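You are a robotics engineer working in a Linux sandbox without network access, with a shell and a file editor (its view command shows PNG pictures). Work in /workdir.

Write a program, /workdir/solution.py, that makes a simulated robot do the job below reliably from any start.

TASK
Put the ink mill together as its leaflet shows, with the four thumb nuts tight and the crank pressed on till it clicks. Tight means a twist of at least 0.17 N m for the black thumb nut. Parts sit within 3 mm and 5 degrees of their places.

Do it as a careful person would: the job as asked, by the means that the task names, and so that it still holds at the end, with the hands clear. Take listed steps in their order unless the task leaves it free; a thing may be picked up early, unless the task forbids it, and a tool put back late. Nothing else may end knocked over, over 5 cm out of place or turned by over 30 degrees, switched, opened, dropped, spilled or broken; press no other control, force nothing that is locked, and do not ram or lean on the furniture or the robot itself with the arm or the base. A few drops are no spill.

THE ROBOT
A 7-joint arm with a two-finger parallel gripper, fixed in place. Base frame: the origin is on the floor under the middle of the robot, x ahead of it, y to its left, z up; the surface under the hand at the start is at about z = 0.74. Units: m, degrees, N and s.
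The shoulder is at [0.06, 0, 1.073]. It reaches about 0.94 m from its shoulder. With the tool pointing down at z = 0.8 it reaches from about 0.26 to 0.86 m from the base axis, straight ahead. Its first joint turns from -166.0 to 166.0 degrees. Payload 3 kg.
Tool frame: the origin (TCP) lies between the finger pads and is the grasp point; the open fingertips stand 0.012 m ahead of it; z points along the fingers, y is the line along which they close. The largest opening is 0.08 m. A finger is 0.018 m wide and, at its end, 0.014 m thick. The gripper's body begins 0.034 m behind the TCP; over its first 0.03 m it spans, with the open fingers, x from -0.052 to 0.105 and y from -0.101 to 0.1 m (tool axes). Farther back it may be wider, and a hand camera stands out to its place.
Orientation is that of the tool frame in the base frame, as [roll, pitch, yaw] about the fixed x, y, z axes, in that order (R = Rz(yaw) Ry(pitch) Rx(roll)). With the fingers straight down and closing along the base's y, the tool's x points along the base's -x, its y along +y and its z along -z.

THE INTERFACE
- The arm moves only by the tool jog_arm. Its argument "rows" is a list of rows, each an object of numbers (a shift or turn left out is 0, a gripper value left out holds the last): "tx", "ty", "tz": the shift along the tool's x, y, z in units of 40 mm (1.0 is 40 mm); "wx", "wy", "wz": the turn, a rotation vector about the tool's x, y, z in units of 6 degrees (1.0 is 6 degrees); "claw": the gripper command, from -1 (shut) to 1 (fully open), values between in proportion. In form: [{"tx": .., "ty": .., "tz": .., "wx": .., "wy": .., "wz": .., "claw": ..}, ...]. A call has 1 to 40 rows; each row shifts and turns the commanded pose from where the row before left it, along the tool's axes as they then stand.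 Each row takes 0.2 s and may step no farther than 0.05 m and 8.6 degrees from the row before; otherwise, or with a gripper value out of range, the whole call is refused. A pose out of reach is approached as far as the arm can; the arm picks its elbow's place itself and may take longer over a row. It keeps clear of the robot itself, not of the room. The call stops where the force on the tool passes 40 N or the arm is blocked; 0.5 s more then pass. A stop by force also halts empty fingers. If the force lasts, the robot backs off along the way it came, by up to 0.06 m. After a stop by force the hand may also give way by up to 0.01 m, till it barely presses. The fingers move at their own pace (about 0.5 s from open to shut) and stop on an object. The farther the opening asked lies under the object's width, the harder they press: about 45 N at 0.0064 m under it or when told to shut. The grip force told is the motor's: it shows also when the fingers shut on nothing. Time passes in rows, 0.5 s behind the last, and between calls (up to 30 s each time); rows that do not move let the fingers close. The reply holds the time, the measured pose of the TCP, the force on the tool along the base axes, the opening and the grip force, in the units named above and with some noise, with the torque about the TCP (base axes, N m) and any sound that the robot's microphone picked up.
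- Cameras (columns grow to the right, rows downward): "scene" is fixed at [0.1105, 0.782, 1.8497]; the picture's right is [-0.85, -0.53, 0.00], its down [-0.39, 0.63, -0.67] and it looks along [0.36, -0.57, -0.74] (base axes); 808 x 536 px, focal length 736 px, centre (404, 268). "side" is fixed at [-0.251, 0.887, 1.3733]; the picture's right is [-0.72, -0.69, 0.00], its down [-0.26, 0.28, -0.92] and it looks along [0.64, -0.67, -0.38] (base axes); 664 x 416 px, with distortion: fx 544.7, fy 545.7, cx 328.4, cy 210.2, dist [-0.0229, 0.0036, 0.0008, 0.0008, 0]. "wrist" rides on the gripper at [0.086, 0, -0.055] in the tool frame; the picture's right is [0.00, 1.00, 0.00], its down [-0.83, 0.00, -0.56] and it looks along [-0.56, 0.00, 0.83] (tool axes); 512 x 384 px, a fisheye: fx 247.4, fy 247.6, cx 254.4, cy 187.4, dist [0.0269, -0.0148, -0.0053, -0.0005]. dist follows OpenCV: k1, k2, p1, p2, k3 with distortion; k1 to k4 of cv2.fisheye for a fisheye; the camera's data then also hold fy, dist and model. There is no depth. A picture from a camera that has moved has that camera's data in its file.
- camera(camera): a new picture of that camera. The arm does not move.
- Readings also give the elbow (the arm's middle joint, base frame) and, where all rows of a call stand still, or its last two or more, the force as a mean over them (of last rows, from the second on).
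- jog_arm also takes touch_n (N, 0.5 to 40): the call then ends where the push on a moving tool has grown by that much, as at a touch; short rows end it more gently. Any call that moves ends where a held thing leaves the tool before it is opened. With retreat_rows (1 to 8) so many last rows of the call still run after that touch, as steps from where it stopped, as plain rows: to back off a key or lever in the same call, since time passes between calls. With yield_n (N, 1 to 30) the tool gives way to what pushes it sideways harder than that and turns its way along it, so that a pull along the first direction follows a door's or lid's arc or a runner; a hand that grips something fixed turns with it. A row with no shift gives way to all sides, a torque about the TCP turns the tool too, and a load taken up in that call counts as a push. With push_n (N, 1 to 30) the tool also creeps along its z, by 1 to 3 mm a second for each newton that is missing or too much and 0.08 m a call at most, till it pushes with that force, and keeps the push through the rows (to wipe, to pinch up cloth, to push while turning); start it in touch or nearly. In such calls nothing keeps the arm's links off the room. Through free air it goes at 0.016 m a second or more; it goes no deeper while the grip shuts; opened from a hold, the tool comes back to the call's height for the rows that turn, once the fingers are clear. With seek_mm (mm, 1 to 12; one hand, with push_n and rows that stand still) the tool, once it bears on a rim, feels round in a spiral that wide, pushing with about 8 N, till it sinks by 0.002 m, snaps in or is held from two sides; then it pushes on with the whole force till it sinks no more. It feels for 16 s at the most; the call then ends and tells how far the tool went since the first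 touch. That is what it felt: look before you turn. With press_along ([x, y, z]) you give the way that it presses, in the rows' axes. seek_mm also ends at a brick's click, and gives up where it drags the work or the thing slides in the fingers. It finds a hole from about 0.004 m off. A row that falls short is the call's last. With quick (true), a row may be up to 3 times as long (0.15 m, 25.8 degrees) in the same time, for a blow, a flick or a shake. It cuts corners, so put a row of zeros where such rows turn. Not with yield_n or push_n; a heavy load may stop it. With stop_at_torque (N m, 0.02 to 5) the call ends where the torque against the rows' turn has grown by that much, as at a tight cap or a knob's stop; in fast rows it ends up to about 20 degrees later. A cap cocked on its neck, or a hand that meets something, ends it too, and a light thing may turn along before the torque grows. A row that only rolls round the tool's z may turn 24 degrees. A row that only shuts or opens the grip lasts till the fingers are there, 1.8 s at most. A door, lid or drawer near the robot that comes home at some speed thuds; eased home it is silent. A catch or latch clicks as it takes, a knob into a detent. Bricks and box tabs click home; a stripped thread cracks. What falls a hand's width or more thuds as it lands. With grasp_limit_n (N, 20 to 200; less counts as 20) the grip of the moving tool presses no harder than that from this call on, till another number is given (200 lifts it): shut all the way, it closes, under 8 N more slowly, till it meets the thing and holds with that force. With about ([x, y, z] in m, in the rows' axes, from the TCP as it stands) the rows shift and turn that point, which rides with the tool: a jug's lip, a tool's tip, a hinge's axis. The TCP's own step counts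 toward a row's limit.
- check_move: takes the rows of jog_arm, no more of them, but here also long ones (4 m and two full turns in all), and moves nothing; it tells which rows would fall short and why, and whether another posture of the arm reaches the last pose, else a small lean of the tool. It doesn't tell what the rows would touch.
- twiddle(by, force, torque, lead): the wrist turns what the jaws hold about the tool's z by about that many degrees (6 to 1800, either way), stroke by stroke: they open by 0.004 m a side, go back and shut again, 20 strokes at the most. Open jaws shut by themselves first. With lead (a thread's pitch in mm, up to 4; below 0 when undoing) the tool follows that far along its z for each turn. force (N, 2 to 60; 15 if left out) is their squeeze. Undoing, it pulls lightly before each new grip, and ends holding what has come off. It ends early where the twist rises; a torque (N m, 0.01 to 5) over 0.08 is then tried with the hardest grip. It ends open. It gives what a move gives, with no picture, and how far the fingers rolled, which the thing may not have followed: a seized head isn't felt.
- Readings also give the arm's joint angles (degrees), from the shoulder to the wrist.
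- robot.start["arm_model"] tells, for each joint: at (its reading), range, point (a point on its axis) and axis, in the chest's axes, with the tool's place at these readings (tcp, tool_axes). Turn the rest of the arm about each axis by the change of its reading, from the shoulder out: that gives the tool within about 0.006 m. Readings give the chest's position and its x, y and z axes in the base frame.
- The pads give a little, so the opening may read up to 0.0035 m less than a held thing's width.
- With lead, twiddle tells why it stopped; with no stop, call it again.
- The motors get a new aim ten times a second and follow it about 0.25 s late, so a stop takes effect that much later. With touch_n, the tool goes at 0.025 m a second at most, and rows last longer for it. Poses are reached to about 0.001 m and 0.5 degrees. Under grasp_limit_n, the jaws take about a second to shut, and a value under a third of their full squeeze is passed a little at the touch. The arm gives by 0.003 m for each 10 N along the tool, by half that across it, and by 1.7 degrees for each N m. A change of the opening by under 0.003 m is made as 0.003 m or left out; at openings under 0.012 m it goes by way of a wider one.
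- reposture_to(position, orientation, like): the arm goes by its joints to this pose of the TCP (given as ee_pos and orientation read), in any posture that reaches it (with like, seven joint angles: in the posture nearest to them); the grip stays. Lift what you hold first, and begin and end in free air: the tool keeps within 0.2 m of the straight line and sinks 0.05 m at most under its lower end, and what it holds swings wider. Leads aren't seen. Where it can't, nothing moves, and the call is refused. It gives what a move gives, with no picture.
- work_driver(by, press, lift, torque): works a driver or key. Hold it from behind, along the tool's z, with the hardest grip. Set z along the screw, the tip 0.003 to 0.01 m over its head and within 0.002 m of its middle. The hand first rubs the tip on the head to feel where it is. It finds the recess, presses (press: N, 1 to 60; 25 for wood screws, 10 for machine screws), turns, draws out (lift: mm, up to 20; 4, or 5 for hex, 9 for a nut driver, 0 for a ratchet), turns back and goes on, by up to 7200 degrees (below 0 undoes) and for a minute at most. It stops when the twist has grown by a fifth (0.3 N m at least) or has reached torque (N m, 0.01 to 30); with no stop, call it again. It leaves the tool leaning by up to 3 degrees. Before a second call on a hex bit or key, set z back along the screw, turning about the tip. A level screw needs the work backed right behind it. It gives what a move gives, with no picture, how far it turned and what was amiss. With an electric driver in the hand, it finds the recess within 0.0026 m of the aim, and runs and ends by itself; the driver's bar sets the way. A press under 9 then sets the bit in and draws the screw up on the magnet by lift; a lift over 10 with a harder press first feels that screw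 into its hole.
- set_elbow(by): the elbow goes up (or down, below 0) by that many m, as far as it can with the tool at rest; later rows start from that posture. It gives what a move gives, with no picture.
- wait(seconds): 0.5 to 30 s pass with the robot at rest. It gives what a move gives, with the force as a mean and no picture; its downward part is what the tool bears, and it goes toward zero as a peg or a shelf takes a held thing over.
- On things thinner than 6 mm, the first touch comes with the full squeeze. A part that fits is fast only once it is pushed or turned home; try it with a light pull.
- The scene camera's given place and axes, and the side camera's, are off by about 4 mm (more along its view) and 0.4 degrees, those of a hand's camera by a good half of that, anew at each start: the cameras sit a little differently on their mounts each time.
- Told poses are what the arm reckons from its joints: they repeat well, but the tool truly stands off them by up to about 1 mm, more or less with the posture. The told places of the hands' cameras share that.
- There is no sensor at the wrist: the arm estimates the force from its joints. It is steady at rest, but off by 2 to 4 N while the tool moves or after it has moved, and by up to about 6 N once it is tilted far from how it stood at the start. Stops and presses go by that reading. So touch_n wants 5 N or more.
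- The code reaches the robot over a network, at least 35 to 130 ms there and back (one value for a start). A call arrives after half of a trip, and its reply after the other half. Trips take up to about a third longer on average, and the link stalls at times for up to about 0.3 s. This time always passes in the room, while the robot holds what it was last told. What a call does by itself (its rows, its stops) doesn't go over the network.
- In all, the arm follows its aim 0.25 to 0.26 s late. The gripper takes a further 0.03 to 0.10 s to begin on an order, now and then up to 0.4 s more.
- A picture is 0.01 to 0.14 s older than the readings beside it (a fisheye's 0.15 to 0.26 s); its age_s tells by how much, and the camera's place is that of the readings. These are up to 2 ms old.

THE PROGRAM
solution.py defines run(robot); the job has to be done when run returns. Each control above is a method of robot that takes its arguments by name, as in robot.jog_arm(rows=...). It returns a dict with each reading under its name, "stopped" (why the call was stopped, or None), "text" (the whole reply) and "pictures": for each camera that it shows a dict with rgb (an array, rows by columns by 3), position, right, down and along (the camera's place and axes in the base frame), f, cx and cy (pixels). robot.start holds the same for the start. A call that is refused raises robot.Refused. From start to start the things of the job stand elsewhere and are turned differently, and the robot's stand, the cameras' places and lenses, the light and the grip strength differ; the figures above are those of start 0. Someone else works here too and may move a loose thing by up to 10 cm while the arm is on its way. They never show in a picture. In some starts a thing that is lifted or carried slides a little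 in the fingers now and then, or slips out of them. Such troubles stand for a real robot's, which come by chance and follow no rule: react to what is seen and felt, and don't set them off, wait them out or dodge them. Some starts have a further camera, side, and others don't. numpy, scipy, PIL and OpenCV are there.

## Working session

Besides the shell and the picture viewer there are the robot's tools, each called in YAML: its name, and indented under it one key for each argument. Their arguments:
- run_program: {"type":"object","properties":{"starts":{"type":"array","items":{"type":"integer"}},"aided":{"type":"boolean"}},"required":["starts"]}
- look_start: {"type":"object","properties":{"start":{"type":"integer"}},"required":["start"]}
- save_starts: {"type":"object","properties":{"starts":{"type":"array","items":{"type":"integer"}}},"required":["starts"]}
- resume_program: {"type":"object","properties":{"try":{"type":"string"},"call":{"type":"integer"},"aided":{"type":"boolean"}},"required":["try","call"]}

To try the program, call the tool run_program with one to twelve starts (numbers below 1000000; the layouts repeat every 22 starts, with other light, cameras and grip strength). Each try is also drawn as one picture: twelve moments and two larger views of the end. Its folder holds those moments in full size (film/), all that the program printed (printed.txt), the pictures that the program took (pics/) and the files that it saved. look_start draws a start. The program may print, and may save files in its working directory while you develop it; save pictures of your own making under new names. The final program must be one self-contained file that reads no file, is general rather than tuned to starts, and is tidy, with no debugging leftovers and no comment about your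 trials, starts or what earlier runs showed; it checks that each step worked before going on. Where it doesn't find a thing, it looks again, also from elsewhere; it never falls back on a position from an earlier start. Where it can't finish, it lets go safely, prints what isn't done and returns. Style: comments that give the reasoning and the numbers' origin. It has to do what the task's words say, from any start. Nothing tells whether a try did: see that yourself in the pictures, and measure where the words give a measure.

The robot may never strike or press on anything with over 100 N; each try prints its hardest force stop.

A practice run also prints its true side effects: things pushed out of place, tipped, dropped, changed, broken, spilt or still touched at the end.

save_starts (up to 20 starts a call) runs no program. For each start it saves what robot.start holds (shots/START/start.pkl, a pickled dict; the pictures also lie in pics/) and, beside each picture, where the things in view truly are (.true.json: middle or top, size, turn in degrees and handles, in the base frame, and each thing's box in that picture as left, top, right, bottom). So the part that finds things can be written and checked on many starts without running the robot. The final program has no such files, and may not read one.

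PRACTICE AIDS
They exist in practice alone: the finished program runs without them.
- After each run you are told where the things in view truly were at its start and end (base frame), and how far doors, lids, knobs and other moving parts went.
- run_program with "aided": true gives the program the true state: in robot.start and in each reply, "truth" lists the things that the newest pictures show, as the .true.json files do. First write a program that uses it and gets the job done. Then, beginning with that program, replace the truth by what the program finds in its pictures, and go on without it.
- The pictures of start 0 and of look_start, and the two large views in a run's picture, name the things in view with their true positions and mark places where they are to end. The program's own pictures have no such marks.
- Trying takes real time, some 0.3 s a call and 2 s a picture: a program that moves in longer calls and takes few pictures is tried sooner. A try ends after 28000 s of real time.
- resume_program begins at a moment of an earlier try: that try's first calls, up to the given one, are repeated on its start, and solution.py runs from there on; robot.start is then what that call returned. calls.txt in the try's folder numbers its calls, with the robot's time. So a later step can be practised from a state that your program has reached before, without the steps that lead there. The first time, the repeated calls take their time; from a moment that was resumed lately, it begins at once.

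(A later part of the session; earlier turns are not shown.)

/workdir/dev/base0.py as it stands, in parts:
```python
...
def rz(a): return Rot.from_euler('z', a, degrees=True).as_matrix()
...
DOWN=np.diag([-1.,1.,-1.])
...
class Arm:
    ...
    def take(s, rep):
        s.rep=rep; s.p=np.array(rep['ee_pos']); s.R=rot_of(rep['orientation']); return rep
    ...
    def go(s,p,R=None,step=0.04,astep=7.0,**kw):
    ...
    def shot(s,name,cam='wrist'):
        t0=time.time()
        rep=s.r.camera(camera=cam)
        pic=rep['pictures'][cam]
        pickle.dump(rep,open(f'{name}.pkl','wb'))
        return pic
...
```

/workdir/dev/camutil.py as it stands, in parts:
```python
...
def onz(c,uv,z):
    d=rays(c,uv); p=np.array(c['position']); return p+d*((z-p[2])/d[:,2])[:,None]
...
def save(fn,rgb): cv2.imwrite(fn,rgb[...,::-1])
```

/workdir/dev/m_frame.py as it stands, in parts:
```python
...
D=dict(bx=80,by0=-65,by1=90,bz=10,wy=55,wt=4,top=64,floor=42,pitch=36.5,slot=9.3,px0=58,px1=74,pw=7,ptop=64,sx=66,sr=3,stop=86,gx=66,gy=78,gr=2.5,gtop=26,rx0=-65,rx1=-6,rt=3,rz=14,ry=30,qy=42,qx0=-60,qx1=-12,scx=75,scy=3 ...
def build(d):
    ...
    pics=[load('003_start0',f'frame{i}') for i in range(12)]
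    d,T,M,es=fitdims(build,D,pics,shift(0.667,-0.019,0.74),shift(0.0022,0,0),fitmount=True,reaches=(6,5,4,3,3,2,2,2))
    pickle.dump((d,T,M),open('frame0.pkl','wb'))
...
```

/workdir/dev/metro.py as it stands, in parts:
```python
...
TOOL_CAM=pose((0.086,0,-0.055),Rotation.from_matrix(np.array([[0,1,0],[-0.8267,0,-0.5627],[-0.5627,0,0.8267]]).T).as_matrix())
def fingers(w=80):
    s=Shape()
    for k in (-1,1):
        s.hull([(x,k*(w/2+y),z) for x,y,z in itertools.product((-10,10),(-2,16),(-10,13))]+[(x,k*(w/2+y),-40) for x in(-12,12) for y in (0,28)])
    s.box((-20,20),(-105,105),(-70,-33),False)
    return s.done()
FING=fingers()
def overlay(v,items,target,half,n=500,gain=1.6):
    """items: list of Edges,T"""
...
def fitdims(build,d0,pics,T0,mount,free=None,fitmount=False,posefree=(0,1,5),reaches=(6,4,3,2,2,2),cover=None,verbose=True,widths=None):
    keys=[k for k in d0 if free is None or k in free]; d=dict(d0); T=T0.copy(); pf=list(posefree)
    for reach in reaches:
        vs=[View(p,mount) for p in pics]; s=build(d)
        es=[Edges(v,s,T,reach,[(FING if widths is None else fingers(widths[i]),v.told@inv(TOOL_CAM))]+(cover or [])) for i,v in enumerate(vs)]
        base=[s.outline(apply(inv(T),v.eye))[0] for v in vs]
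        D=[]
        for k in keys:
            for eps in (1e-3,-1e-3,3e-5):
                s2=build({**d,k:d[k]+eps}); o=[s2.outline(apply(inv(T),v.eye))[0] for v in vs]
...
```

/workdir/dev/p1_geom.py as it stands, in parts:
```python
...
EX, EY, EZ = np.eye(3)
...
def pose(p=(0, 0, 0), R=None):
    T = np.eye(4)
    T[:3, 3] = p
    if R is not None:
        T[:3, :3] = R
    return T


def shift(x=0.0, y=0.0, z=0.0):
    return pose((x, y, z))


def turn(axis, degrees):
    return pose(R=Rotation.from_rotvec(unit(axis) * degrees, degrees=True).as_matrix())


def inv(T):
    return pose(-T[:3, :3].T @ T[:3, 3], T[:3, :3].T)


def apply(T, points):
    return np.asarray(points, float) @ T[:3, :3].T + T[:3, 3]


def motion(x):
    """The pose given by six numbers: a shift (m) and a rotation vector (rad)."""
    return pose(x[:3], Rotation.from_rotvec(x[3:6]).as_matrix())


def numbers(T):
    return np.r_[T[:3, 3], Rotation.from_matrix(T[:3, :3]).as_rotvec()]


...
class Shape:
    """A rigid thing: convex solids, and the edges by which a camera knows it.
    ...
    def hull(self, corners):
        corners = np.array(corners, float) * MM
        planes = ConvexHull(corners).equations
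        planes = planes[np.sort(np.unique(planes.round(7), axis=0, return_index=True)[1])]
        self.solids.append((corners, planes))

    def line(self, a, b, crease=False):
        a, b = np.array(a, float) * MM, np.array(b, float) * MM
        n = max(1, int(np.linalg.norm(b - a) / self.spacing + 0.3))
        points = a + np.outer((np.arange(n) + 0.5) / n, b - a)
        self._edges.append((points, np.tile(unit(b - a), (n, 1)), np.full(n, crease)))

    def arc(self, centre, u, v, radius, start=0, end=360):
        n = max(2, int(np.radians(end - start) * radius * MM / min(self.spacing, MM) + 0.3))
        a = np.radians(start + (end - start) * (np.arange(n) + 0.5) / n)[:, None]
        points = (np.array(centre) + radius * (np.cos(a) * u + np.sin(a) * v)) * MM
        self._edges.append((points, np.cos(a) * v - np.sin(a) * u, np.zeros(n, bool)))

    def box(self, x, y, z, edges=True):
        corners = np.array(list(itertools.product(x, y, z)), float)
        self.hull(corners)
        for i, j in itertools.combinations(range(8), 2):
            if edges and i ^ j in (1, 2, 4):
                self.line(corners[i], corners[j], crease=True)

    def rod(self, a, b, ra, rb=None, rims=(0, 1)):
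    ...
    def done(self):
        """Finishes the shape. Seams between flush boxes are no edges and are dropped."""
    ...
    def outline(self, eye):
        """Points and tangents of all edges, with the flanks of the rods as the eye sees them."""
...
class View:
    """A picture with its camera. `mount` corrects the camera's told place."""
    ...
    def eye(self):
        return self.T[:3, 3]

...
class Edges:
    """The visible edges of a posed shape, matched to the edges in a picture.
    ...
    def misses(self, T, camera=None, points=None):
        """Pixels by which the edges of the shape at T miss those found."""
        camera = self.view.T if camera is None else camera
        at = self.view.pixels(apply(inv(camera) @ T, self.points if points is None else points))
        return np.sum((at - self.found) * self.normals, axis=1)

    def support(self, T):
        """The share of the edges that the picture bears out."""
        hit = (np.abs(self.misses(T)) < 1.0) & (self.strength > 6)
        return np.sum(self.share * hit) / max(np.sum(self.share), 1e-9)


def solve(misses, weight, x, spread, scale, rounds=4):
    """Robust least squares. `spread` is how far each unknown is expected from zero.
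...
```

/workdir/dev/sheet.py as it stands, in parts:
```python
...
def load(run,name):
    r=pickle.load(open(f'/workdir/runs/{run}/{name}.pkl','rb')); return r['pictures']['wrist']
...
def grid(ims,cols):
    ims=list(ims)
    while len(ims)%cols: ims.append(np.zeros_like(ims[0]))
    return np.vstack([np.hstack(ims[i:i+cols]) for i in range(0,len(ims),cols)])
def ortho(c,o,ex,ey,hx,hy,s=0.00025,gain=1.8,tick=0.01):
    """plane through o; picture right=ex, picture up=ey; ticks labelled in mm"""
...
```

View /workdir/pics/a.png

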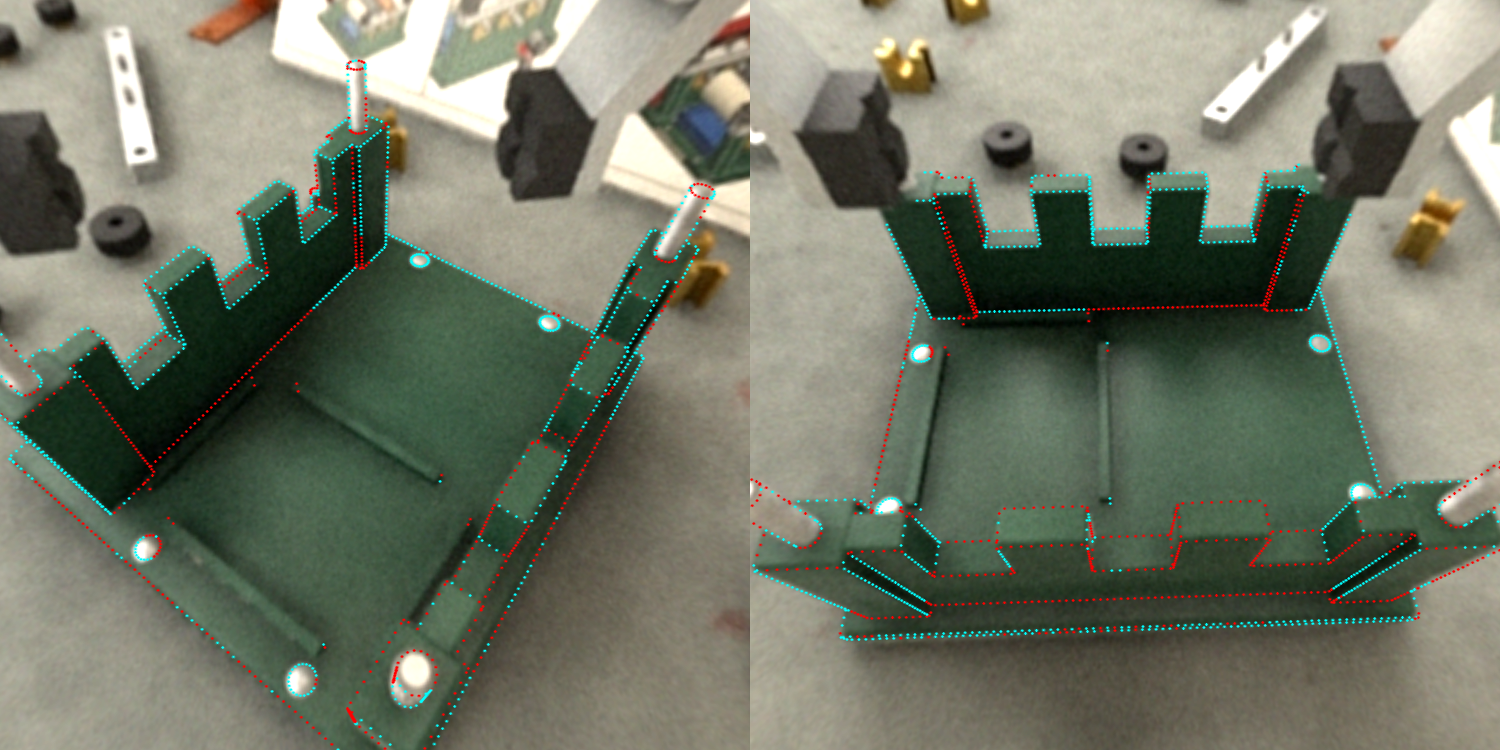

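```bash
cd /workdir/dev && sed -i 's/d=dict(d0); T=T0.copy()/d={k:v+(0.0137*(i%7+1) if k in keys else 0) for i,(k,v) in enumerate(d0.items())}; T=T0.copy()/' metro.py && sed -i 's/reaches=(6,5,4,3,3,2,2,2)/reaches=(7,6,5,5,4,4,3,3,2,2,2)/' m_frame.py && time python3 m_frame.py
```

```text
pose [667.1  -19.29 740.  ] [0.   0.   0.06] mount [ 0.42 -3.01  1.67] [-0.17  0.48  0.02] med|r| 0.379
bx=81.68(0.07) by0=-65.66(0.09) by1=91.48(0.07) bz=6.01(0.62) wy=53.98(0.03) wt=3.78(0.03) top=63.07(0.61) floor=40.72(0.61) pitch=36.97(0.04) slot=9.37(0.04) px0=57.28(0.08) px1=74.62(0.06) pw=6.57(0.04) ptop=64.10(2.00) sx=66.05(0.05) sr=2.73(0.04) stop=84.52(0.62) gx=66.11(0.12) gy=77.97(0.12) gr=1.92(0.08) gtop=26.94(0.64) rx0=-65.51(2.00) rx1=-5.67(2.00) rt=0.12(2.00) rz=11.25(0.94) ry=29.66(0.36) qy=44.51(2.00) qx0=-61.53(0.92) qx1=-12.62(0.38) scx=75.10(0.13) scy=30.00(0.11) scr=3.73(0.07) scz=7.29(0.64)
[np.float64(0.62), np.float64(0.57), np.float64(0.7), np.float64(0.65), np.float64(0.72), np.float64(0.61), np.float64(0.64), np.float64(0.81), np.float64(0.6), np.float64(0.67), np.float64(0.5), np.float64(0.54)]
real	0m15.753s
user	0m17.038s
sys	0m0.164s
```

```bash
cd /workdir/dev && cat > t1.py <<'EOF'
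from m_frame import *
d,T,M=pickle.load(open('frame0.pkl','rb'))
d.update(rt=3,rx0=-64.5,rx1=-7,rz=10,qy=42)
pics=[load('003_start0',f'frame{i}') for i in range(12)]
s=build(d)
for i,p in enumerate(pics):
    v=View(p,M); Tn=T.copy()
    for reach in (4,3,2,2):
        e=Edges(v,s,Tn,reach,[(FING,v.told@inv(TOOL_CAM))])
        x,cov=solve(lambda x:e.misses(Tn@motion(x)),e.weight,np.zeros(6),[.01]*3+[.1]*3,reach*.4)
        Tn=Tn@motion(x)
    y=numbers(inv(T)@Tn); r=e.misses(Tn)
    j=pickle.load(open(f'/workdir/runs/003_start0/frame{i}.pkl','rb'))
    print(i,y[:3]*1000,np.degrees(y[3:]),np.median(abs(r[e.weight>.3])).round(2),round(e.support(Tn),2),j['joint angles'],p['age_s'], (inv(TOOL_CAM)@np.eye(4))[:0,0], numbers(inv(pose(j['ee_pos'],Rotation.from_euler('xyz',j['orientation'],degrees=True).as_matrix())@TOOL_CAM)@v.told)*[1e3,1e3,1e3,57.3,57.3,57.3])
def pc(p):
    v=View(p,M); return {**p,'position':v.eye,'right':v.T[:3,0],'down':v.T[:3,1],'along':v.T[:3,2]}
save('../pics/a.png',np.hstack([ortho(pc(pics[i]),T[:3,3]+[-0.035,0,0.010],(0,-1,0),(1,0,0),0.06,0.05,s=0.00016,gain=2.5) for i in (7,11)]))
EOF
python3 t1.py
```

```text
Traceback (most recent call last):
  File "/workdir/dev/t1.py", line 14, in <module>
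    print(i,y[:3]*1000,np.degrees(y[3:]),np.median(abs(r[e.weight>.3])).round(2),round(e.support(Tn),2),j['joint angles'],p['age_s'], (inv(TOOL_CAM)@np.eye(4))[:0,0], numbers(inv(pose(j['ee_pos'],Rotation.from_euler('xyz',j['orientation'],degrees=True).as_matrix())@TOOL_CAM)@v.told)*[1e3,1e3,1e3,57.3,57.3,57.3])
                                                                                                        ~^^^^^^^^^^^^^^^^
KeyError: 'joint angles'
```

View /workdir/pics/a.png

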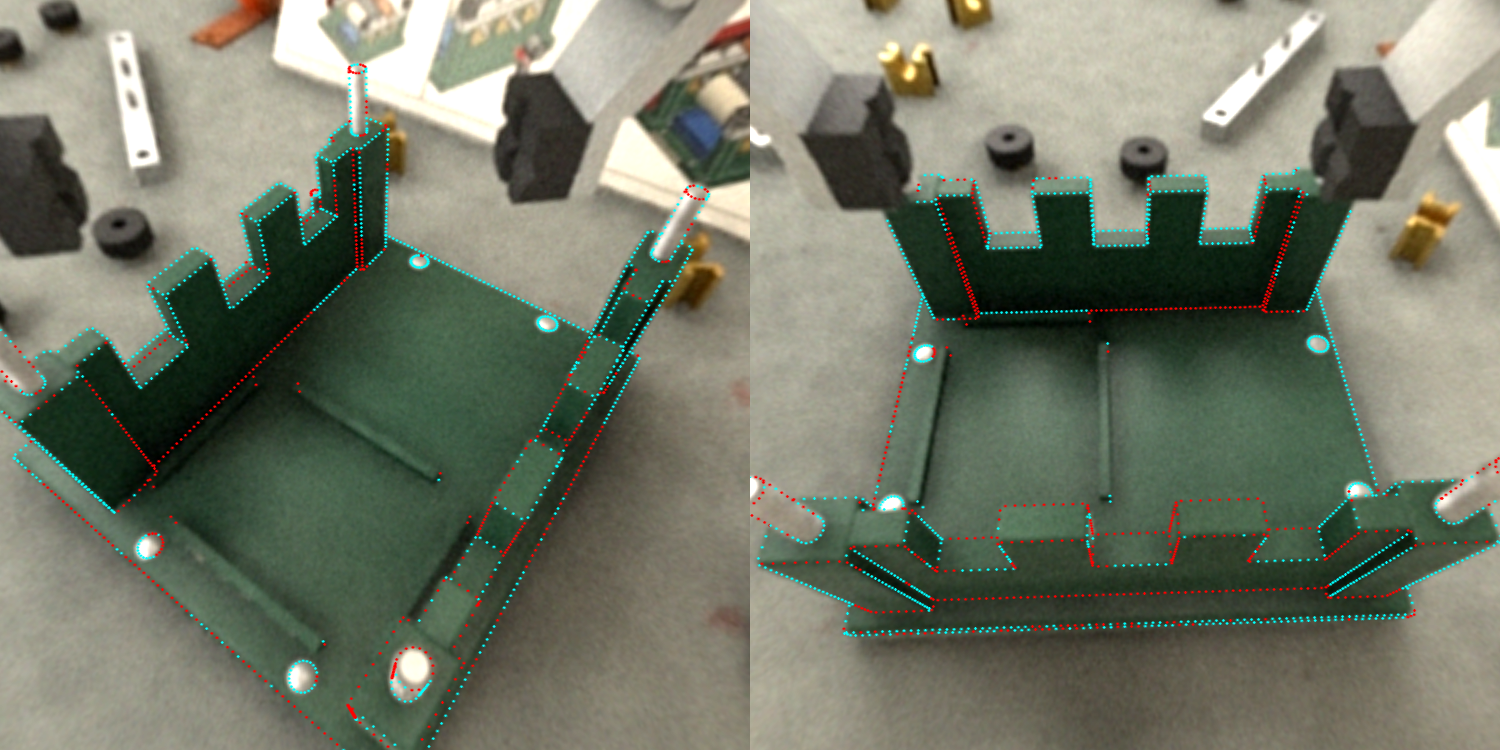

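```bash
cd /workdir/dev && sed -i "s/^    print(i,y\[:3\].*/    print(i,y[:3]*1000,np.degrees(y[3:]),np.median(abs(r[e.weight>.3])).round(2),round(e.support(Tn),2),p['age_s'])/" t1.py && echo "print({k:v for k,v in j.items() if k!='pictures'})" >> t1.py && python3 t1.py
```

```text
0 [-0.08 -0.25  0.03] [-0.18  0.05 -0.04] 0.31 0.58 0.195
1 [-0.22 -0.05  0.01] [-0.23  0.01 -0.09] 0.28 0.6 0.181
2 [-0.34  0.23 -0.  ] [-0.09  0.06 -0.16] 0.35 0.66 0.193
3 [-0.27 -0.09 -0.12] [-0.18  0.24  0.01] 0.3 0.6 0.205
4 [ 0.21 -0.06  0.23] [ 0.    0.01 -0.06] 0.28 0.69 0.174
5 [0.59 0.34 0.13] [-0.09 -0.09  0.1 ] 0.32 0.66 0.197
6 [0.45 0.47 0.49] [-0.2  -0.06  0.15] 0.34 0.67 0.189
7 [-0.23 -0.25  0.24] [-0.15  0.35  0.14] 0.21 0.67 0.177
8 [-0.27  0.09  0.11] [-0.13  0.08 -0.09] 0.33 0.56 0.179
9 [-0.12 -0.11  0.37] [-0.11  0.07  0.03] 0.31 0.64 0.191
10 [ 0.16 -0.75  0.34] [-0.31 -0.18  0.01] 0.33 0.53 0.18
11 [ 0.19 -0.84  0.15] [-0.48 -0.1   0.08] 0.37 0.55 0.183
{'stopped': None, 'text': 'taken', 'taken': ''}
```

View /workdir/pics/a.png

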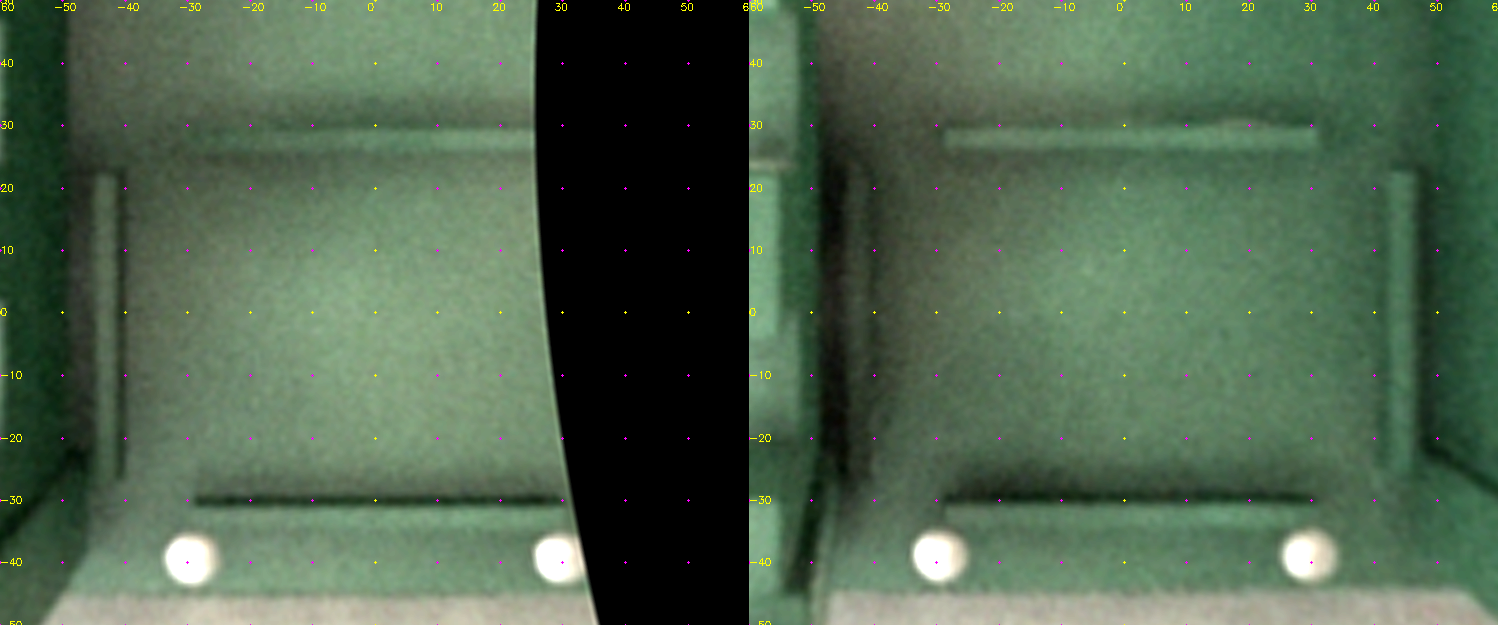

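```bash
cd /workdir/dev && cat >> metro.py <<'EOF'
def pc(p,M):
    v=View(p,M); return {**p,'position':v.eye,'right':v.T[:3,0],'down':v.T[:3,1],'along':v.T[:3,2]}
def hcat(ims):
    h=max(i.shape[0] for i in ims); return np.hstack([np.pad(i,((0,h-i.shape[0]),(0,0),(0,0))) for i in ims])
def vcat(ims):
    w=max(i.shape[1] for i in ims); return np.vstack([np.pad(i,((0,0),(0,w-i.shape[1]),(0,0))) for i in ims])
EOF
cat > t2.py <<'EOF'
from metro import *
d,T,M=pickle.load(open('frame0.pkl','rb'))
L=lambda n:pc(load('003_start0',n),M)
B=shift(0.548,0.218,0.74)@turn(EZ,-97)
a=ortho(L('block4'),apply(B,[0.0075,0,0.010]),B[:3,1],EZ,0.02,0.02,s=0.0001,gain=1.2,tick=0.005)
b=ortho(L('block6'),apply(B,[0,0,0.022]),B[:3,1],-B[:3,0],0.02,0.02,s=0.0001,gain=1.2,tick=0.005)
C=shift(0.432,-0.29,0.749)
c=ortho(L('crank8'),C[:3,3],EX,EY,0.045,0.04,s=0.0002,gain=1.6)
R=shift(0.679,-0.223,0.764)
r1=ortho(L('roll4'),R[:3,3],-EY,EX,0.1,0.025,s=0.00015,gain=1.6)
r2=ortho(L('roll4'),[0.739,-0.232,0.764],-EY,EX,0.1,0.025,s=0.00015,gain=1.6)
save('../pics/a.png',vcat([hcat([a,b,c]),r1,r2]))
EOF
python3 t2.py
```

```text
(no output)
```

View /workdir/pics/a.png

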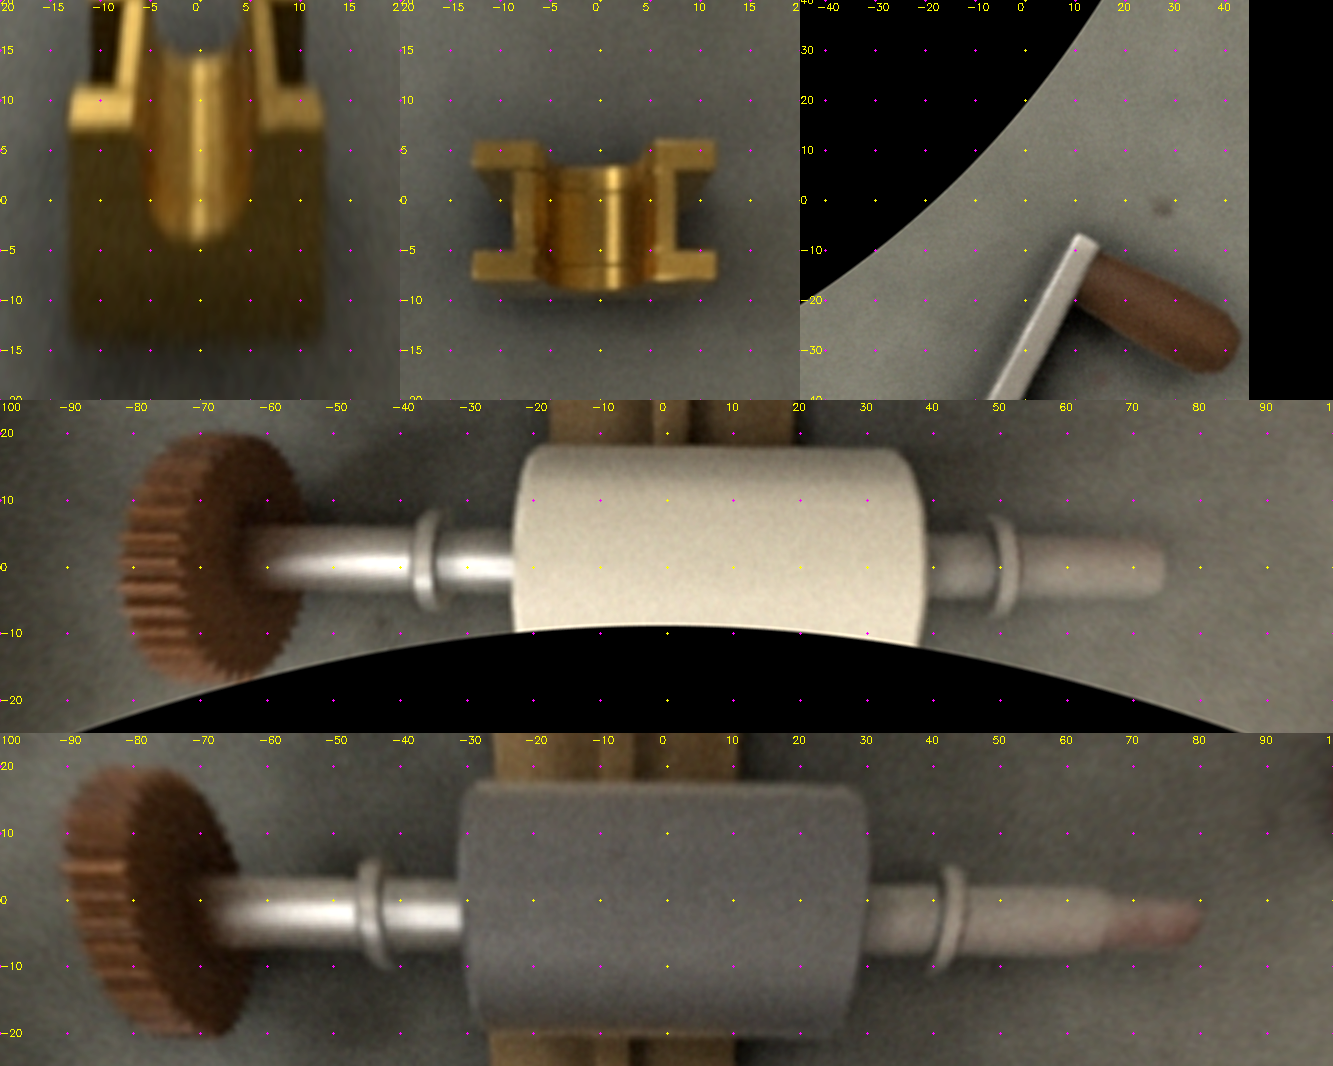

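```bash
cd /workdir/dev && cat > joint.py <<'EOF'
from metro import *
import scipy.sparse as sp
class Obj:
    def __init__(s,name,build,d,T,views,free=None,pf=(0,1,5),cover=None):
        s.name=name; s.build=build; s.keys=[k for k in d if free is None or k in free]
        s.d={k:v+(0.0137*(i%7+1) if k in s.keys else 0) for i,(k,v) in enumerate(d.items())}; s.T=T; s.views=views; s.pf=list(pf); s.cover=cover or []
def joint(objs,pics,M,reaches,fitmount=True,perview=(4e-4,1.5e-3),intr=False,widths={}):
    names=sorted({n for o in objs for n in o.views}); dv={n:np.zeros(6) for n in names}; K=np.zeros(3)
    def mk(n):
        v=View(pics[n],M@motion(dv[n])); v.focal=v.focal+K[0]; v.centre=v.centre+K[1:]; return v
    for reach in reaches:
        V={n:mk(n) for n in names}
        col={}; k=9
        for n in names: col[n]=k; k+=6
        for o in objs: o.c=k; k+=len(o.pf)+len(o.keys)
        rows=[];R=[];W=[]
        for o in objs:
            s=o.build(o.d); eyes=[apply(inv(o.T),V[n].eye) for n in o.views]
            base=[s.outline(e)[0] for e in eyes]; D=[]
            for key in o.keys:
                for eps in (1e-3,-1e-3,3e-5):
                    s2=o.build({**o.d,key:o.d[key]+eps}); q=[s2.outline(e)[0] for e in eyes]
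                    if q[0].shape==base[0].shape and np.abs(q[0]-base[0]).max()<1e-4: break
                else: print('bad',key); q=base
                D.append([(a-b)/eps*1000 for a,b in zip(q,base)])
            o.es=[]
            for i,n in enumerate(o.views):
                v=V[n]; e=Edges(v,s,o.T,reach,[(fingers(widths.get(n,80)),v.told@inv(TOOL_CAM))]+o.cover); o.es.append(e)
                if not len(e.points): continue
                r=e.misses(o.T); J=np.zeros((len(r),k),np.float32); h=1e-6
                for j in range(6):
                    dd=np.eye(6)[j]*h
                    J[:,j]=J[:,col[n]+j]=(e.misses(o.T,v.T@motion(dd))-r)/h
                    if j in o.pf: J[:,o.c+o.pf.index(j)]=(e.misses(o.T@motion(dd))-r)/h
                J[:,6]=np.sum((e.found-v.centre)/v.focal*e.normals,1); J[:,7:9]=e.normals
                for j in range(len(o.keys)): J[:,o.c+len(o.pf)+j]=(e.misses(o.T,None,e.points+h*D[j][i][e.index])-r)/h
                rows.append(sp.csr_matrix(J.astype(float))); R.append(r); W.append(e.weight)
        J=sp.vstack(rows).tocsr(); r=np.concatenate(R); w0=np.concatenate(W)
        sg=np.ones(k); x0=np.zeros(k)
        sg[:6]=np.array([3e-3]*3+[0.01]*3)*(1 if fitmount else 1e-5); sg[6:9]=2 if intr else 1e-5
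        for n in names: sg[col[n]:col[n]+6]=np.array([perview[0]]*3+[perview[1]]*3)*(1 if reach<4.5 else .1); x0[col[n]:col[n]+6]=dv[n]
        for o in objs: sg[o.c:o.c+len(o.pf)+len(o.keys)]=[0.01 if i<3 else 0.1 for i in o.pf]+[0.002 if reach<4.5 else 2e-4]*len(o.keys)
        x=np.zeros(k)
        for it in range(6):
            rr=r+J@x; w=w0/(1+(rr/(0.45*reach))**2)**2
            H=(J.T@sp.diags(w)@J).toarray()+np.diag(sg**-2.); cov=np.linalg.inv(H)
            x=x-cov@(J.T@(w*rr)+(x+x0)/sg**2)
        M=M@motion(x[:6]); K+=x[6:9]
        for n in names: dv[n]+=x[col[n]:col[n]+6]
        for o in objs:
            y=np.zeros(6); y[o.pf]=x[o.c:o.c+len(o.pf)]; o.T=o.T@motion(y)
            for j,key in enumerate(o.keys): o.d[key]+=1000*x[o.c+len(o.pf)+j]
    sd=np.sqrt(np.diag(cov))
    print('mount',numbers(M)[:3]*1000,np.degrees(numbers(M)[3:]),'+-',sd[:3]*1000,'K',K,sd[6:9],'med',np.median(abs(rr[w0>.3])).round(3))
    for o in objs:
        print(o.name,o.T[:3,3]*1000,Rotation.from_matrix(o.T[:3,:3]).as_euler('xyz',degrees=True),' '.join(f'{key}={o.d[key]:.2f}'+('?' if sd[o.c+len(o.pf)+j]>5e-4 else '') for j,key in enumerate(o.keys)))
        o.es=[Edges(mk(n),o.build(o.d),o.T,2,[(fingers(widths.get(n,80)),mk(n).told@inv(TOOL_CAM))]+o.cover) for n in o.views]
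    return M,dv
def G(d): return type('G',(),d)
def block(d):
    g=G(d); s=Shape(1.0)
    for j in (-1,1):
        for k in (-1,1):
            s.box(sorted((k*g.gx,k*g.hx)),sorted((j*g.cy,j*g.hy)),(0,g.h))
        s.box((-g.hx,g.hx),sorted((j*g.u,j*g.cy)),(0,g.h))
    s.box((-g.hx,g.hx),(-g.u,g.u),(0,g.uz-g.ur-0.3),False)
    for k in (-1,1):
        s.line((k*g.hx,-g.u,0),(k*g.hx,g.u,0)); s.arc((k*g.hx,0,g.uz),EY,EZ,g.ur,180,360)
    return s.done()
BLOCK=dict(hx=7.5,hy=13,h=22,gx=4.5,cy=9,u=6,ur=5.3,uz=15)
def nut(d):
    g=G(d); s=Shape(1.0); s.rod((0,0,0),(0,0,g.h),g.r); s.arc((0,0,g.h),EX,EY,g.hr); return s.done()
NUT=dict(r=12,h=16,hr=3.5)
def bar(d):
    g=G(d); s=Shape(); s.box((-g.w,g.w),(-g.l,g.l),(0,g.h))
    for k in (-1,1):
        s.arc((0,k*g.hy,g.h),EX,EY,g.hr); s.rod((0,k*g.py,g.h),(0,k*g.py,g.top),g.pr)
    return s.done()
BAR=dict(w=7,l=75,h=14,hy=66,hr=3.6,py=18.5,pr=2,top=22)
def rrect(s,hx,hy,r,z):
    for j in (-1,1):
        s.line((j*hx,r-hy,z),(j*hx,hy-r,z)); s.line((r-hx,j*hy,z),(hx-r,j*hy,z))
        for k in (-1,1): s.arc((j*(hx-r),k*(hy-r),z),j*EX,k*EY,r,0,90)
def dish(d):
    g=G(d); s=Shape()
    rrect(s,g.hx,g.hy,g.r,g.h); rrect(s,g.hx-g.t,g.hy-g.t,g.r2,g.h); rrect(s,g.bx,g.by,g.r,0)
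    s.hull([(j*(x-g.r*a),k*(y-g.r*b),z) for j in(-1,1) for k in(-1,1) for x,y,z in((g.hx,g.hy,g.h),(g.bx,g.by,0)) for a,b in ((0,1),(.3,.3),(1,0))])
    return s.done()
DISH=dict(hx=40,hy=27,r=6,r2=4,t=2.5,h=16,bx=39,by=26)
def roller(d):
    g=G(d); s=Shape()
    s.rod((0,-g.b,0),(0,g.b,0),g.r)
    for k in (-1,1):
        s.rod((0,k*g.c0,0),(0,k*g.c1,0),g.cr)
    s.rod((0,-g.e,0),(0,g.g0,0),g.sr,rims=(0,))
    s.rod((0,g.g0,0),(0,g.g1,0),g.gr)
    if 'e2' in d: s.rod((0,-g.e2,0),(0,-g.e,0),g.r2,rims=(0,))
    return s.done()
ROLL=dict(b=28,r=17.5,c0=42,c1=45,cr=7.5,e=67,g0=73,g1=82,sr=5,gr=18)
def guard(d):
    g=G(d); s=Shape(2)
    for k in (-1,1): s.box((-g.w,g.w),sorted((k*g.li,k*g.l)),(0,g.h))
    s.box((-g.w,g.w),(-g.li,g.li),(g.z0,g.h))
    return s.done()
GUARD=dict(w=8,l=73,li=59,h=75,z0=20)
def crank(d):
    g=G(d); s=Shape(1.0)   # y: bore axis from the open face, x: along the arm
    s.rod((0,0,0),(0,g.hl,0),g.hr); s.arc((0,0,0),EX,EZ,g.br)
    s.box((g.hr-1.5,g.al),(g.a0,g.at),(-g.aw,g.aw))
    s.rod((g.k,g.at,0),(g.k,g.k1,0),g.r0,g.r1,rims=()); s.rod((g.k,g.k1,0),(g.k,g.k2,0),g.r1,g.r2,rims=(1,))
    return s.done()
CRANK=dict(hl=18,hr=9,br=4.3,al=50,a0=0,at=5,aw=6,k=44,k1=30,k2=37,r0=5,r1=7.5,r2=5)
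EOF
cat > t3.py <<'EOF'
from joint import *
import m_frame,os
d,T,M=pickle.load(open('frame0.pkl','rb'))
pics={f[:-4]:load('003_start0',f[:-4]) for f in os.listdir('../runs/003_start0') if f.endswith('.pkl')}
v=lambda n,k:[f'{n}{i}' for i in range(k)]
M=shift(*(TOOL_CAM[:3,:3].T@[0,0,-0.0035]))@M
for k in ('bz','top','floor','stop','gtop','scz'): d[k]+=3.5
d.update(rt=3,rx0=-65.5,rx1=-8.5,rz=13.5,qy=41.5)
objs=[Obj('frame',m_frame.build,d,T,v('frame',12)),
 Obj('block',block,BLOCK,shift(.548,.218,.74)@turn(EZ,-97),v('block',8),free=set(BLOCK)-{'h'}),
 Obj('nut',nut,NUT,shift(.612,.143,.74),v('nut',2)+v('frame',5)[2:],free={'r','hr'},pf=(0,1)),
 Obj('bar',bar,BAR,shift(.432,.198,.74)@turn(EZ,50),v('bar',4)),
 Obj('dish',dish,DISH,shift(.429,-.026,.74)@turn(EZ,94),v('dish',4),free=set(DISH)-{'h'}),
 Obj('guard',guard,GUARD,shift(.706,-.366,.74)@turn(EZ,-92),v('guard',6),free=set(GUARD)-{'h'}),
 Obj('white',roller,ROLL,shift(.679,-.2305,.764),v('roll',5),pf=(0,1,2,3,5)),
 Obj('grey',roller,{**ROLL,'e':68,'e2':82,'r2':4},shift(.739,-.232,.764)@turn(EZ,-1),v('roll',5)+v('guard',6)[4:],pf=(0,1,2,3,5)),
]
M,dv=joint(objs,pics,M,(7,5,4,4,3,3,2,2),intr=True)
pickle.dump((M,[(o.name,o.d,o.T) for o in objs]),open('joint0.pkl','wb'))
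O={o.name:o for o in objs}
ov=lambda n,i,h,dz=0.01:overlay(O[n].es[i].view,[(O[n].es[i],O[n].T)],O[n].T[:3,3]+[0,0,dz],h,500)
save('../pics/a.png',grid([ov('block',1,.022),ov('bar',1,.07),ov('dish',1,.055),ov('guard',4,.09,.04),ov('white',3,.085,0),ov('grey',1,.085,0)],3))
EOF
time python3 t3.py
```

```text
mount [ 0.56 -0.42 -2.97] [-0.26  0.24 -0.  ] +- [0.13 0.12 0.25] K [ 0.1  -0.86  0.3 ] [0.29 0.48 0.5 ] med 0.237
frame [667.11 -19.21 740.  ] [0.   0.   0.06] bx=81.82 by0=-65.87 by1=91.64 bz=11.07 wy=54.17 wt=3.82 top=68.04 floor=45.61 pitch=37.09 slot=9.44 px0=57.52 px1=74.83 pw=6.67 ptop=64.19? sx=66.23 sr=2.88 stop=89.25 gx=66.27 gy=78.30 gr=1.83 gtop=31.65 rx0=-64.93? rx1=-8.59? rt=2.84? rz=10.98? ry=29.97? qy=43.00? qx0=-63.07? qx1=-12.92? scx=75.36 scy=30.07 scr=3.76 scz=12.20
block [547.57 217.95 740.  ] [  0.     0.   -97.06] hx=7.39 hy=12.93 gx=4.40 cy=8.66 u=6.57 ur=5.31 uz=16.36
nut [612.38 142.69 740.  ] [0. 0. 0.] r=11.90 hr=3.44
bar [431.87 198.86 740.  ] [ 0.    0.   49.78] w=6.98 l=75.70 h=12.43 hy=66.78 hr=3.58 py=18.74 pr=2.35 top=23.00
dish [428.75 -25.56 740.  ] [ 0.    0.   94.51] hx=40.28 hy=26.97 r=8.11 r2=6.29 t=2.52 bx=39.49 by=26.54
guard [ 705.45 -365.32  740.  ] [  0.    0.  -91.7] w=7.81 l=72.79 li=59.47 z0=24.50
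white [ 679.13 -230.12  763.35] [-0.22 -0.   -0.76] b=27.64 r=18.19 c0=42.14 c1=44.69 cr=7.85 e=68.00 g0=72.40 g1=80.28 sr=4.90 gr=18.57
grey [ 738.86 -230.92  763.2 ] [ 0.03  0.   -0.67] b=27.41 r=18.41 c0=42.16 c1=44.60 cr=8.15 e=68.46 g0=72.31 g1=80.35 sr=4.91 gr=18.42 e2=83.35 r2=3.68
real	0m16.984s
user	0m18.843s
sys	0m0.373s
```

View /workdir/pics/a.png

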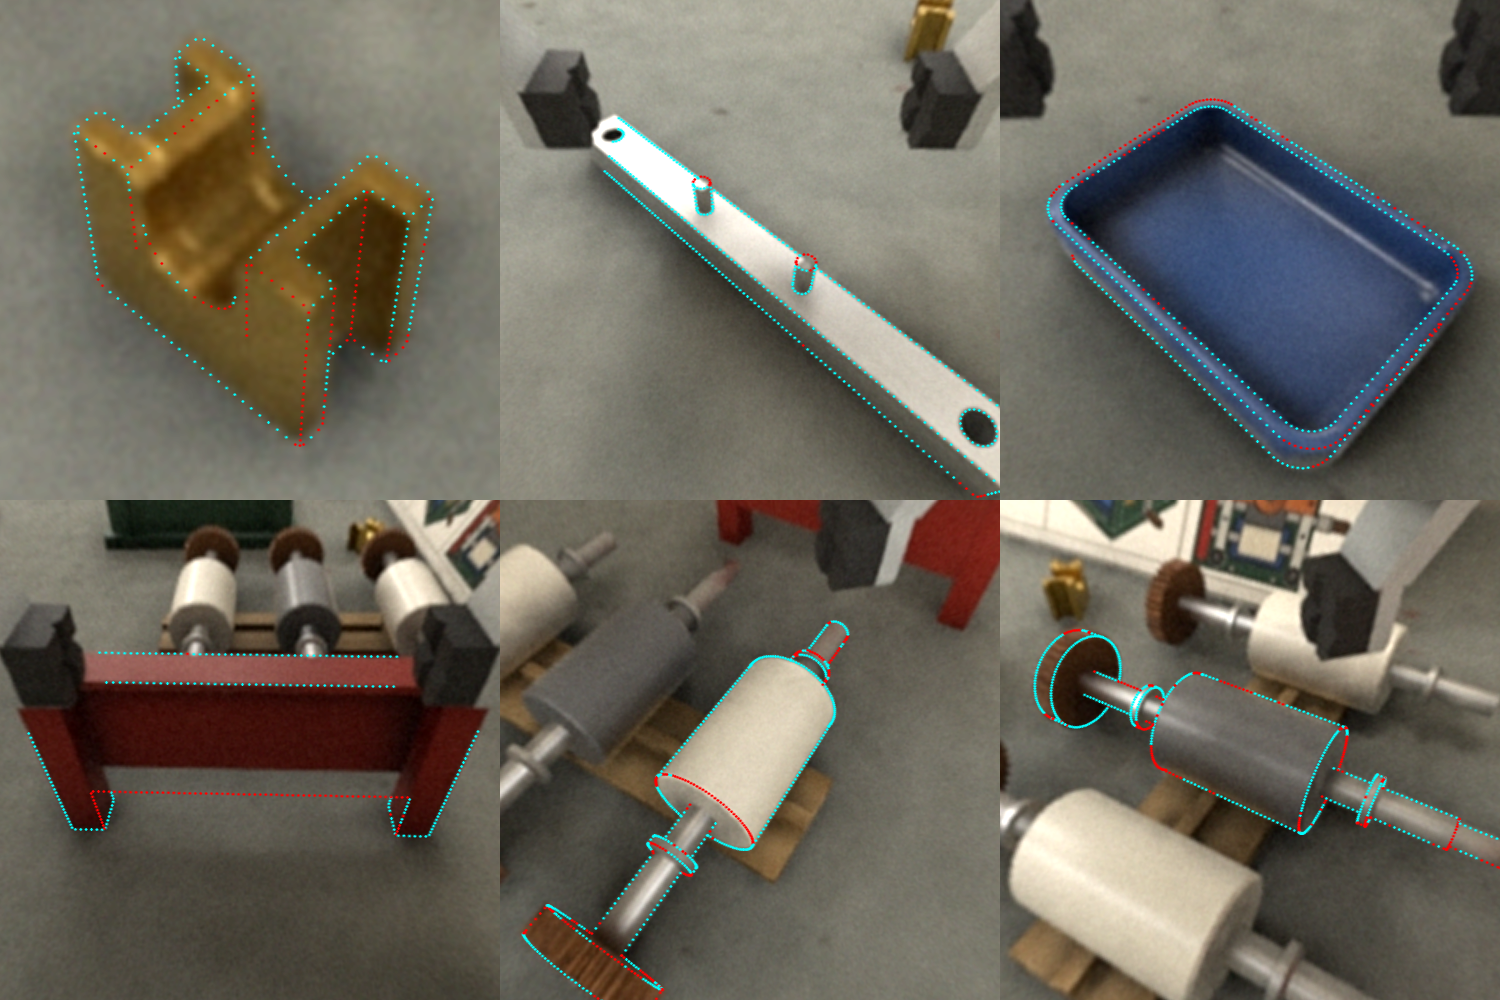

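```bash
cd /workdir && python3 -c "
import json,sys; sys.path.insert(0,'dev')
from camutil import *
for t in json.load(open('shots/3/pics/000_scene.true.json'))['things']: print(t['name'],t['centre'],t['yaw'])
s=pickle.load(open('shots/3/start.pkl','rb'))['pictures']
print(onz(s['scene'],[(1252-808,775-536)],0.749),onz(s['scene'],[(1133-808,805-536)],0.76))
print(s['scene']['position'],s['scene']['along'],s['side']['position'],s['side']['along'])
for t in json.load(open('shots/3/pics/000_wrist.true.json'))['things']: 
  if 'guard' in t['name'] or 'roller' in t['name']: print(t['name'],t['centre'],t['yaw'])
"
```

```text
blue catch dish [0.432, -0.414, 0.748] -43.0
brass bearing block [0.533, 0.023, 0.751] 41.0
brass bearing block [0.666, 0.084, 0.751] -31.0
brass bearing block [0.486, 0.181, 0.751] -54.0
brass bearing block [0.548, -0.199, 0.751] 159.0
brass bearing block [0.713, -0.267, 0.751] -72.0
brass bearing block [0.589, 0.231, 0.751] -137.0
white roller [0.6, -0.361, 0.764] 159.0
white roller [0.715, -0.406, 0.764] 159.0
grey drive roller [0.652, -0.39, 0.764] -22.0
cap bar [0.493, -0.191, 0.751] 166.0
cap bar [0.759, 0.032, 0.751] -2.0
copper hopper [0.47, -0.059, 0.758] -19.0
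red gear guard [0.69, -0.559, 0.777] -123.0
black thumb nut [0.736, 0.193, 0.748] 130.0
black thumb nut [0.608, 0.036, 0.748] -3.0
[[ 0.4848181  -0.31084112  0.749     ]] [[ 0.65967165 -0.14452659  0.76      ]]
[0.2609 0.3799 1.6774] [ 0.2356 -0.5241 -0.8184] [-0.0222  0.9068  1.4378] [ 0.4028 -0.804  -0.4374]
white roller [0.6, -0.361, 0.764] 159.0
white roller [0.715, -0.406, 0.764] 159.0
grey drive roller [0.652, -0.39, 0.764] -22.0
red gear guard [0.69, -0.559, 0.777] -123.0
```

```bash
cd /workdir && cat dev/base0.py > solution.py && cat >> solution.py <<'EOF'

def run(robot):
    a=Arm(robot)
    def settle(): a.take(robot.jog_arm(rows=[{}]))
    def views(name,c,ztcp,specs):
        for i,(yaw,back,dz) in enumerate(specs):
            R=rz(yaw)@DOWN
            p=np.array([c[0],c[1],ztcp+dz])+rz(yaw)@np.array([back,0,0])
            if i==0:
                a.go([a.p[0],a.p[1],0.93]); a.go([p[0],p[1],0.93],R)
            a.go(p,R); settle()
            a.shot(f'{name}{i}')
    orbit=lambda back,ys,dz=0:[(y,back,dz) for y in ys]
    views('hopper',(0.47,-0.059),0.80,orbit(0.0,[-109,-64,-19,26,71])+orbit(0.07,[71,-19],0.04)+orbit(-0.05,[-19],0))
    views('crank',(0.485,-0.311),0.79,orbit(0.02,[-135,-90,-45,0,45,90,135])+orbit(0.055,[135,45,-45]))
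    views('dish',(0.432,-0.414),0.785,orbit(0.02,[-43,-88,-133]))
    views('guard',(0.69,-0.559),0.85,orbit(-0.06,[-160,-123,-85])+orbit(0.04,[-123],0.02))
    views('block',(0.533,0.023),0.785,orbit(0.02,[-49,-4,41,86,131]))
    views('frame',(0.66,-0.15),0.86,orbit(-0.02,[150,105,60,15,-30,-75,-120])+orbit(0.05,[-110,-20,70],0.05))
    a.go([0.5,0,1.1],DOWN)
    # the hand from the scene camera
    for i,(yaw,tilt) in enumerate([(25,-75),(115,0),(25,0),(-65,0)]):
        R=rz(yaw)@Rot.from_euler('x',tilt,degrees=True).as_matrix()@DOWN if tilt==0 else rz(115)@Rot.from_euler('y',-70,degrees=True).as_matrix()@DOWN
        a.go([0.40,0.1,1.15],R); settle()
        print(i,a.rep['ee_pos'],a.rep['orientation'])
        a.shot(f'handw{i}'); a.shot(f'hands{i}','scene'); a.shot(f'handd{i}','side')
    a.go([0.45,0.3,0.9],DOWN); settle()
    a.go([0.45,0.3,0.8],DOWN); settle()
    def show(tag,r): print(tag,r['t'],r['ee_pos'],r['orientation'],r['contact_force'],r['wrist_torque'],r['width'],r['finger_force'],r['stopped'])
    show('s',a.rep)
    for k in range(3): show('still',robot.jog_arm(rows=[{}]))
    for k in range(6): show('x+0.25',robot.jog_arm(rows=[{'tx':0.25/40}]))
    for k in range(6): show('y+0.25',robot.jog_arm(rows=[{'ty':0.25/40}]))
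    for k in range(4): show('y-0.5',robot.jog_arm(rows=[{'ty':-0.5/40}]))
    for k in range(4): show('wz+0.2',robot.jog_arm(rows=[{'wz':0.2/6}]))
    for k in range(4): show('wx+0.2',robot.jog_arm(rows=[{'wx':0.2/6}]))
    show('wait',robot.wait(seconds=2))
    for i,c in enumerate([0.5,0,-0.4,-0.6,-1]):
        show(f'claw{c}',robot.jog_arm(rows=[{'claw':c},{}])); a.shot(f'claw{i}')
    r=robot.jog_arm(rows=[{'tz':0.25}]*7,touch_n=6); show('touch',r); print(r['text'])
    show('still',robot.jog_arm(rows=[{},{},{}]))
    for k in range(4): show('up.5',robot.jog_arm(rows=[{'tz':-0.5/40},{},{}]))
    print(robot.check_move(rows=[{'tx':-12},{'tz':-1}]))
    a.take(robot.jog_arm(rows=[{'tz':-1}]*3))
EOF
```

```text
(no output)
```

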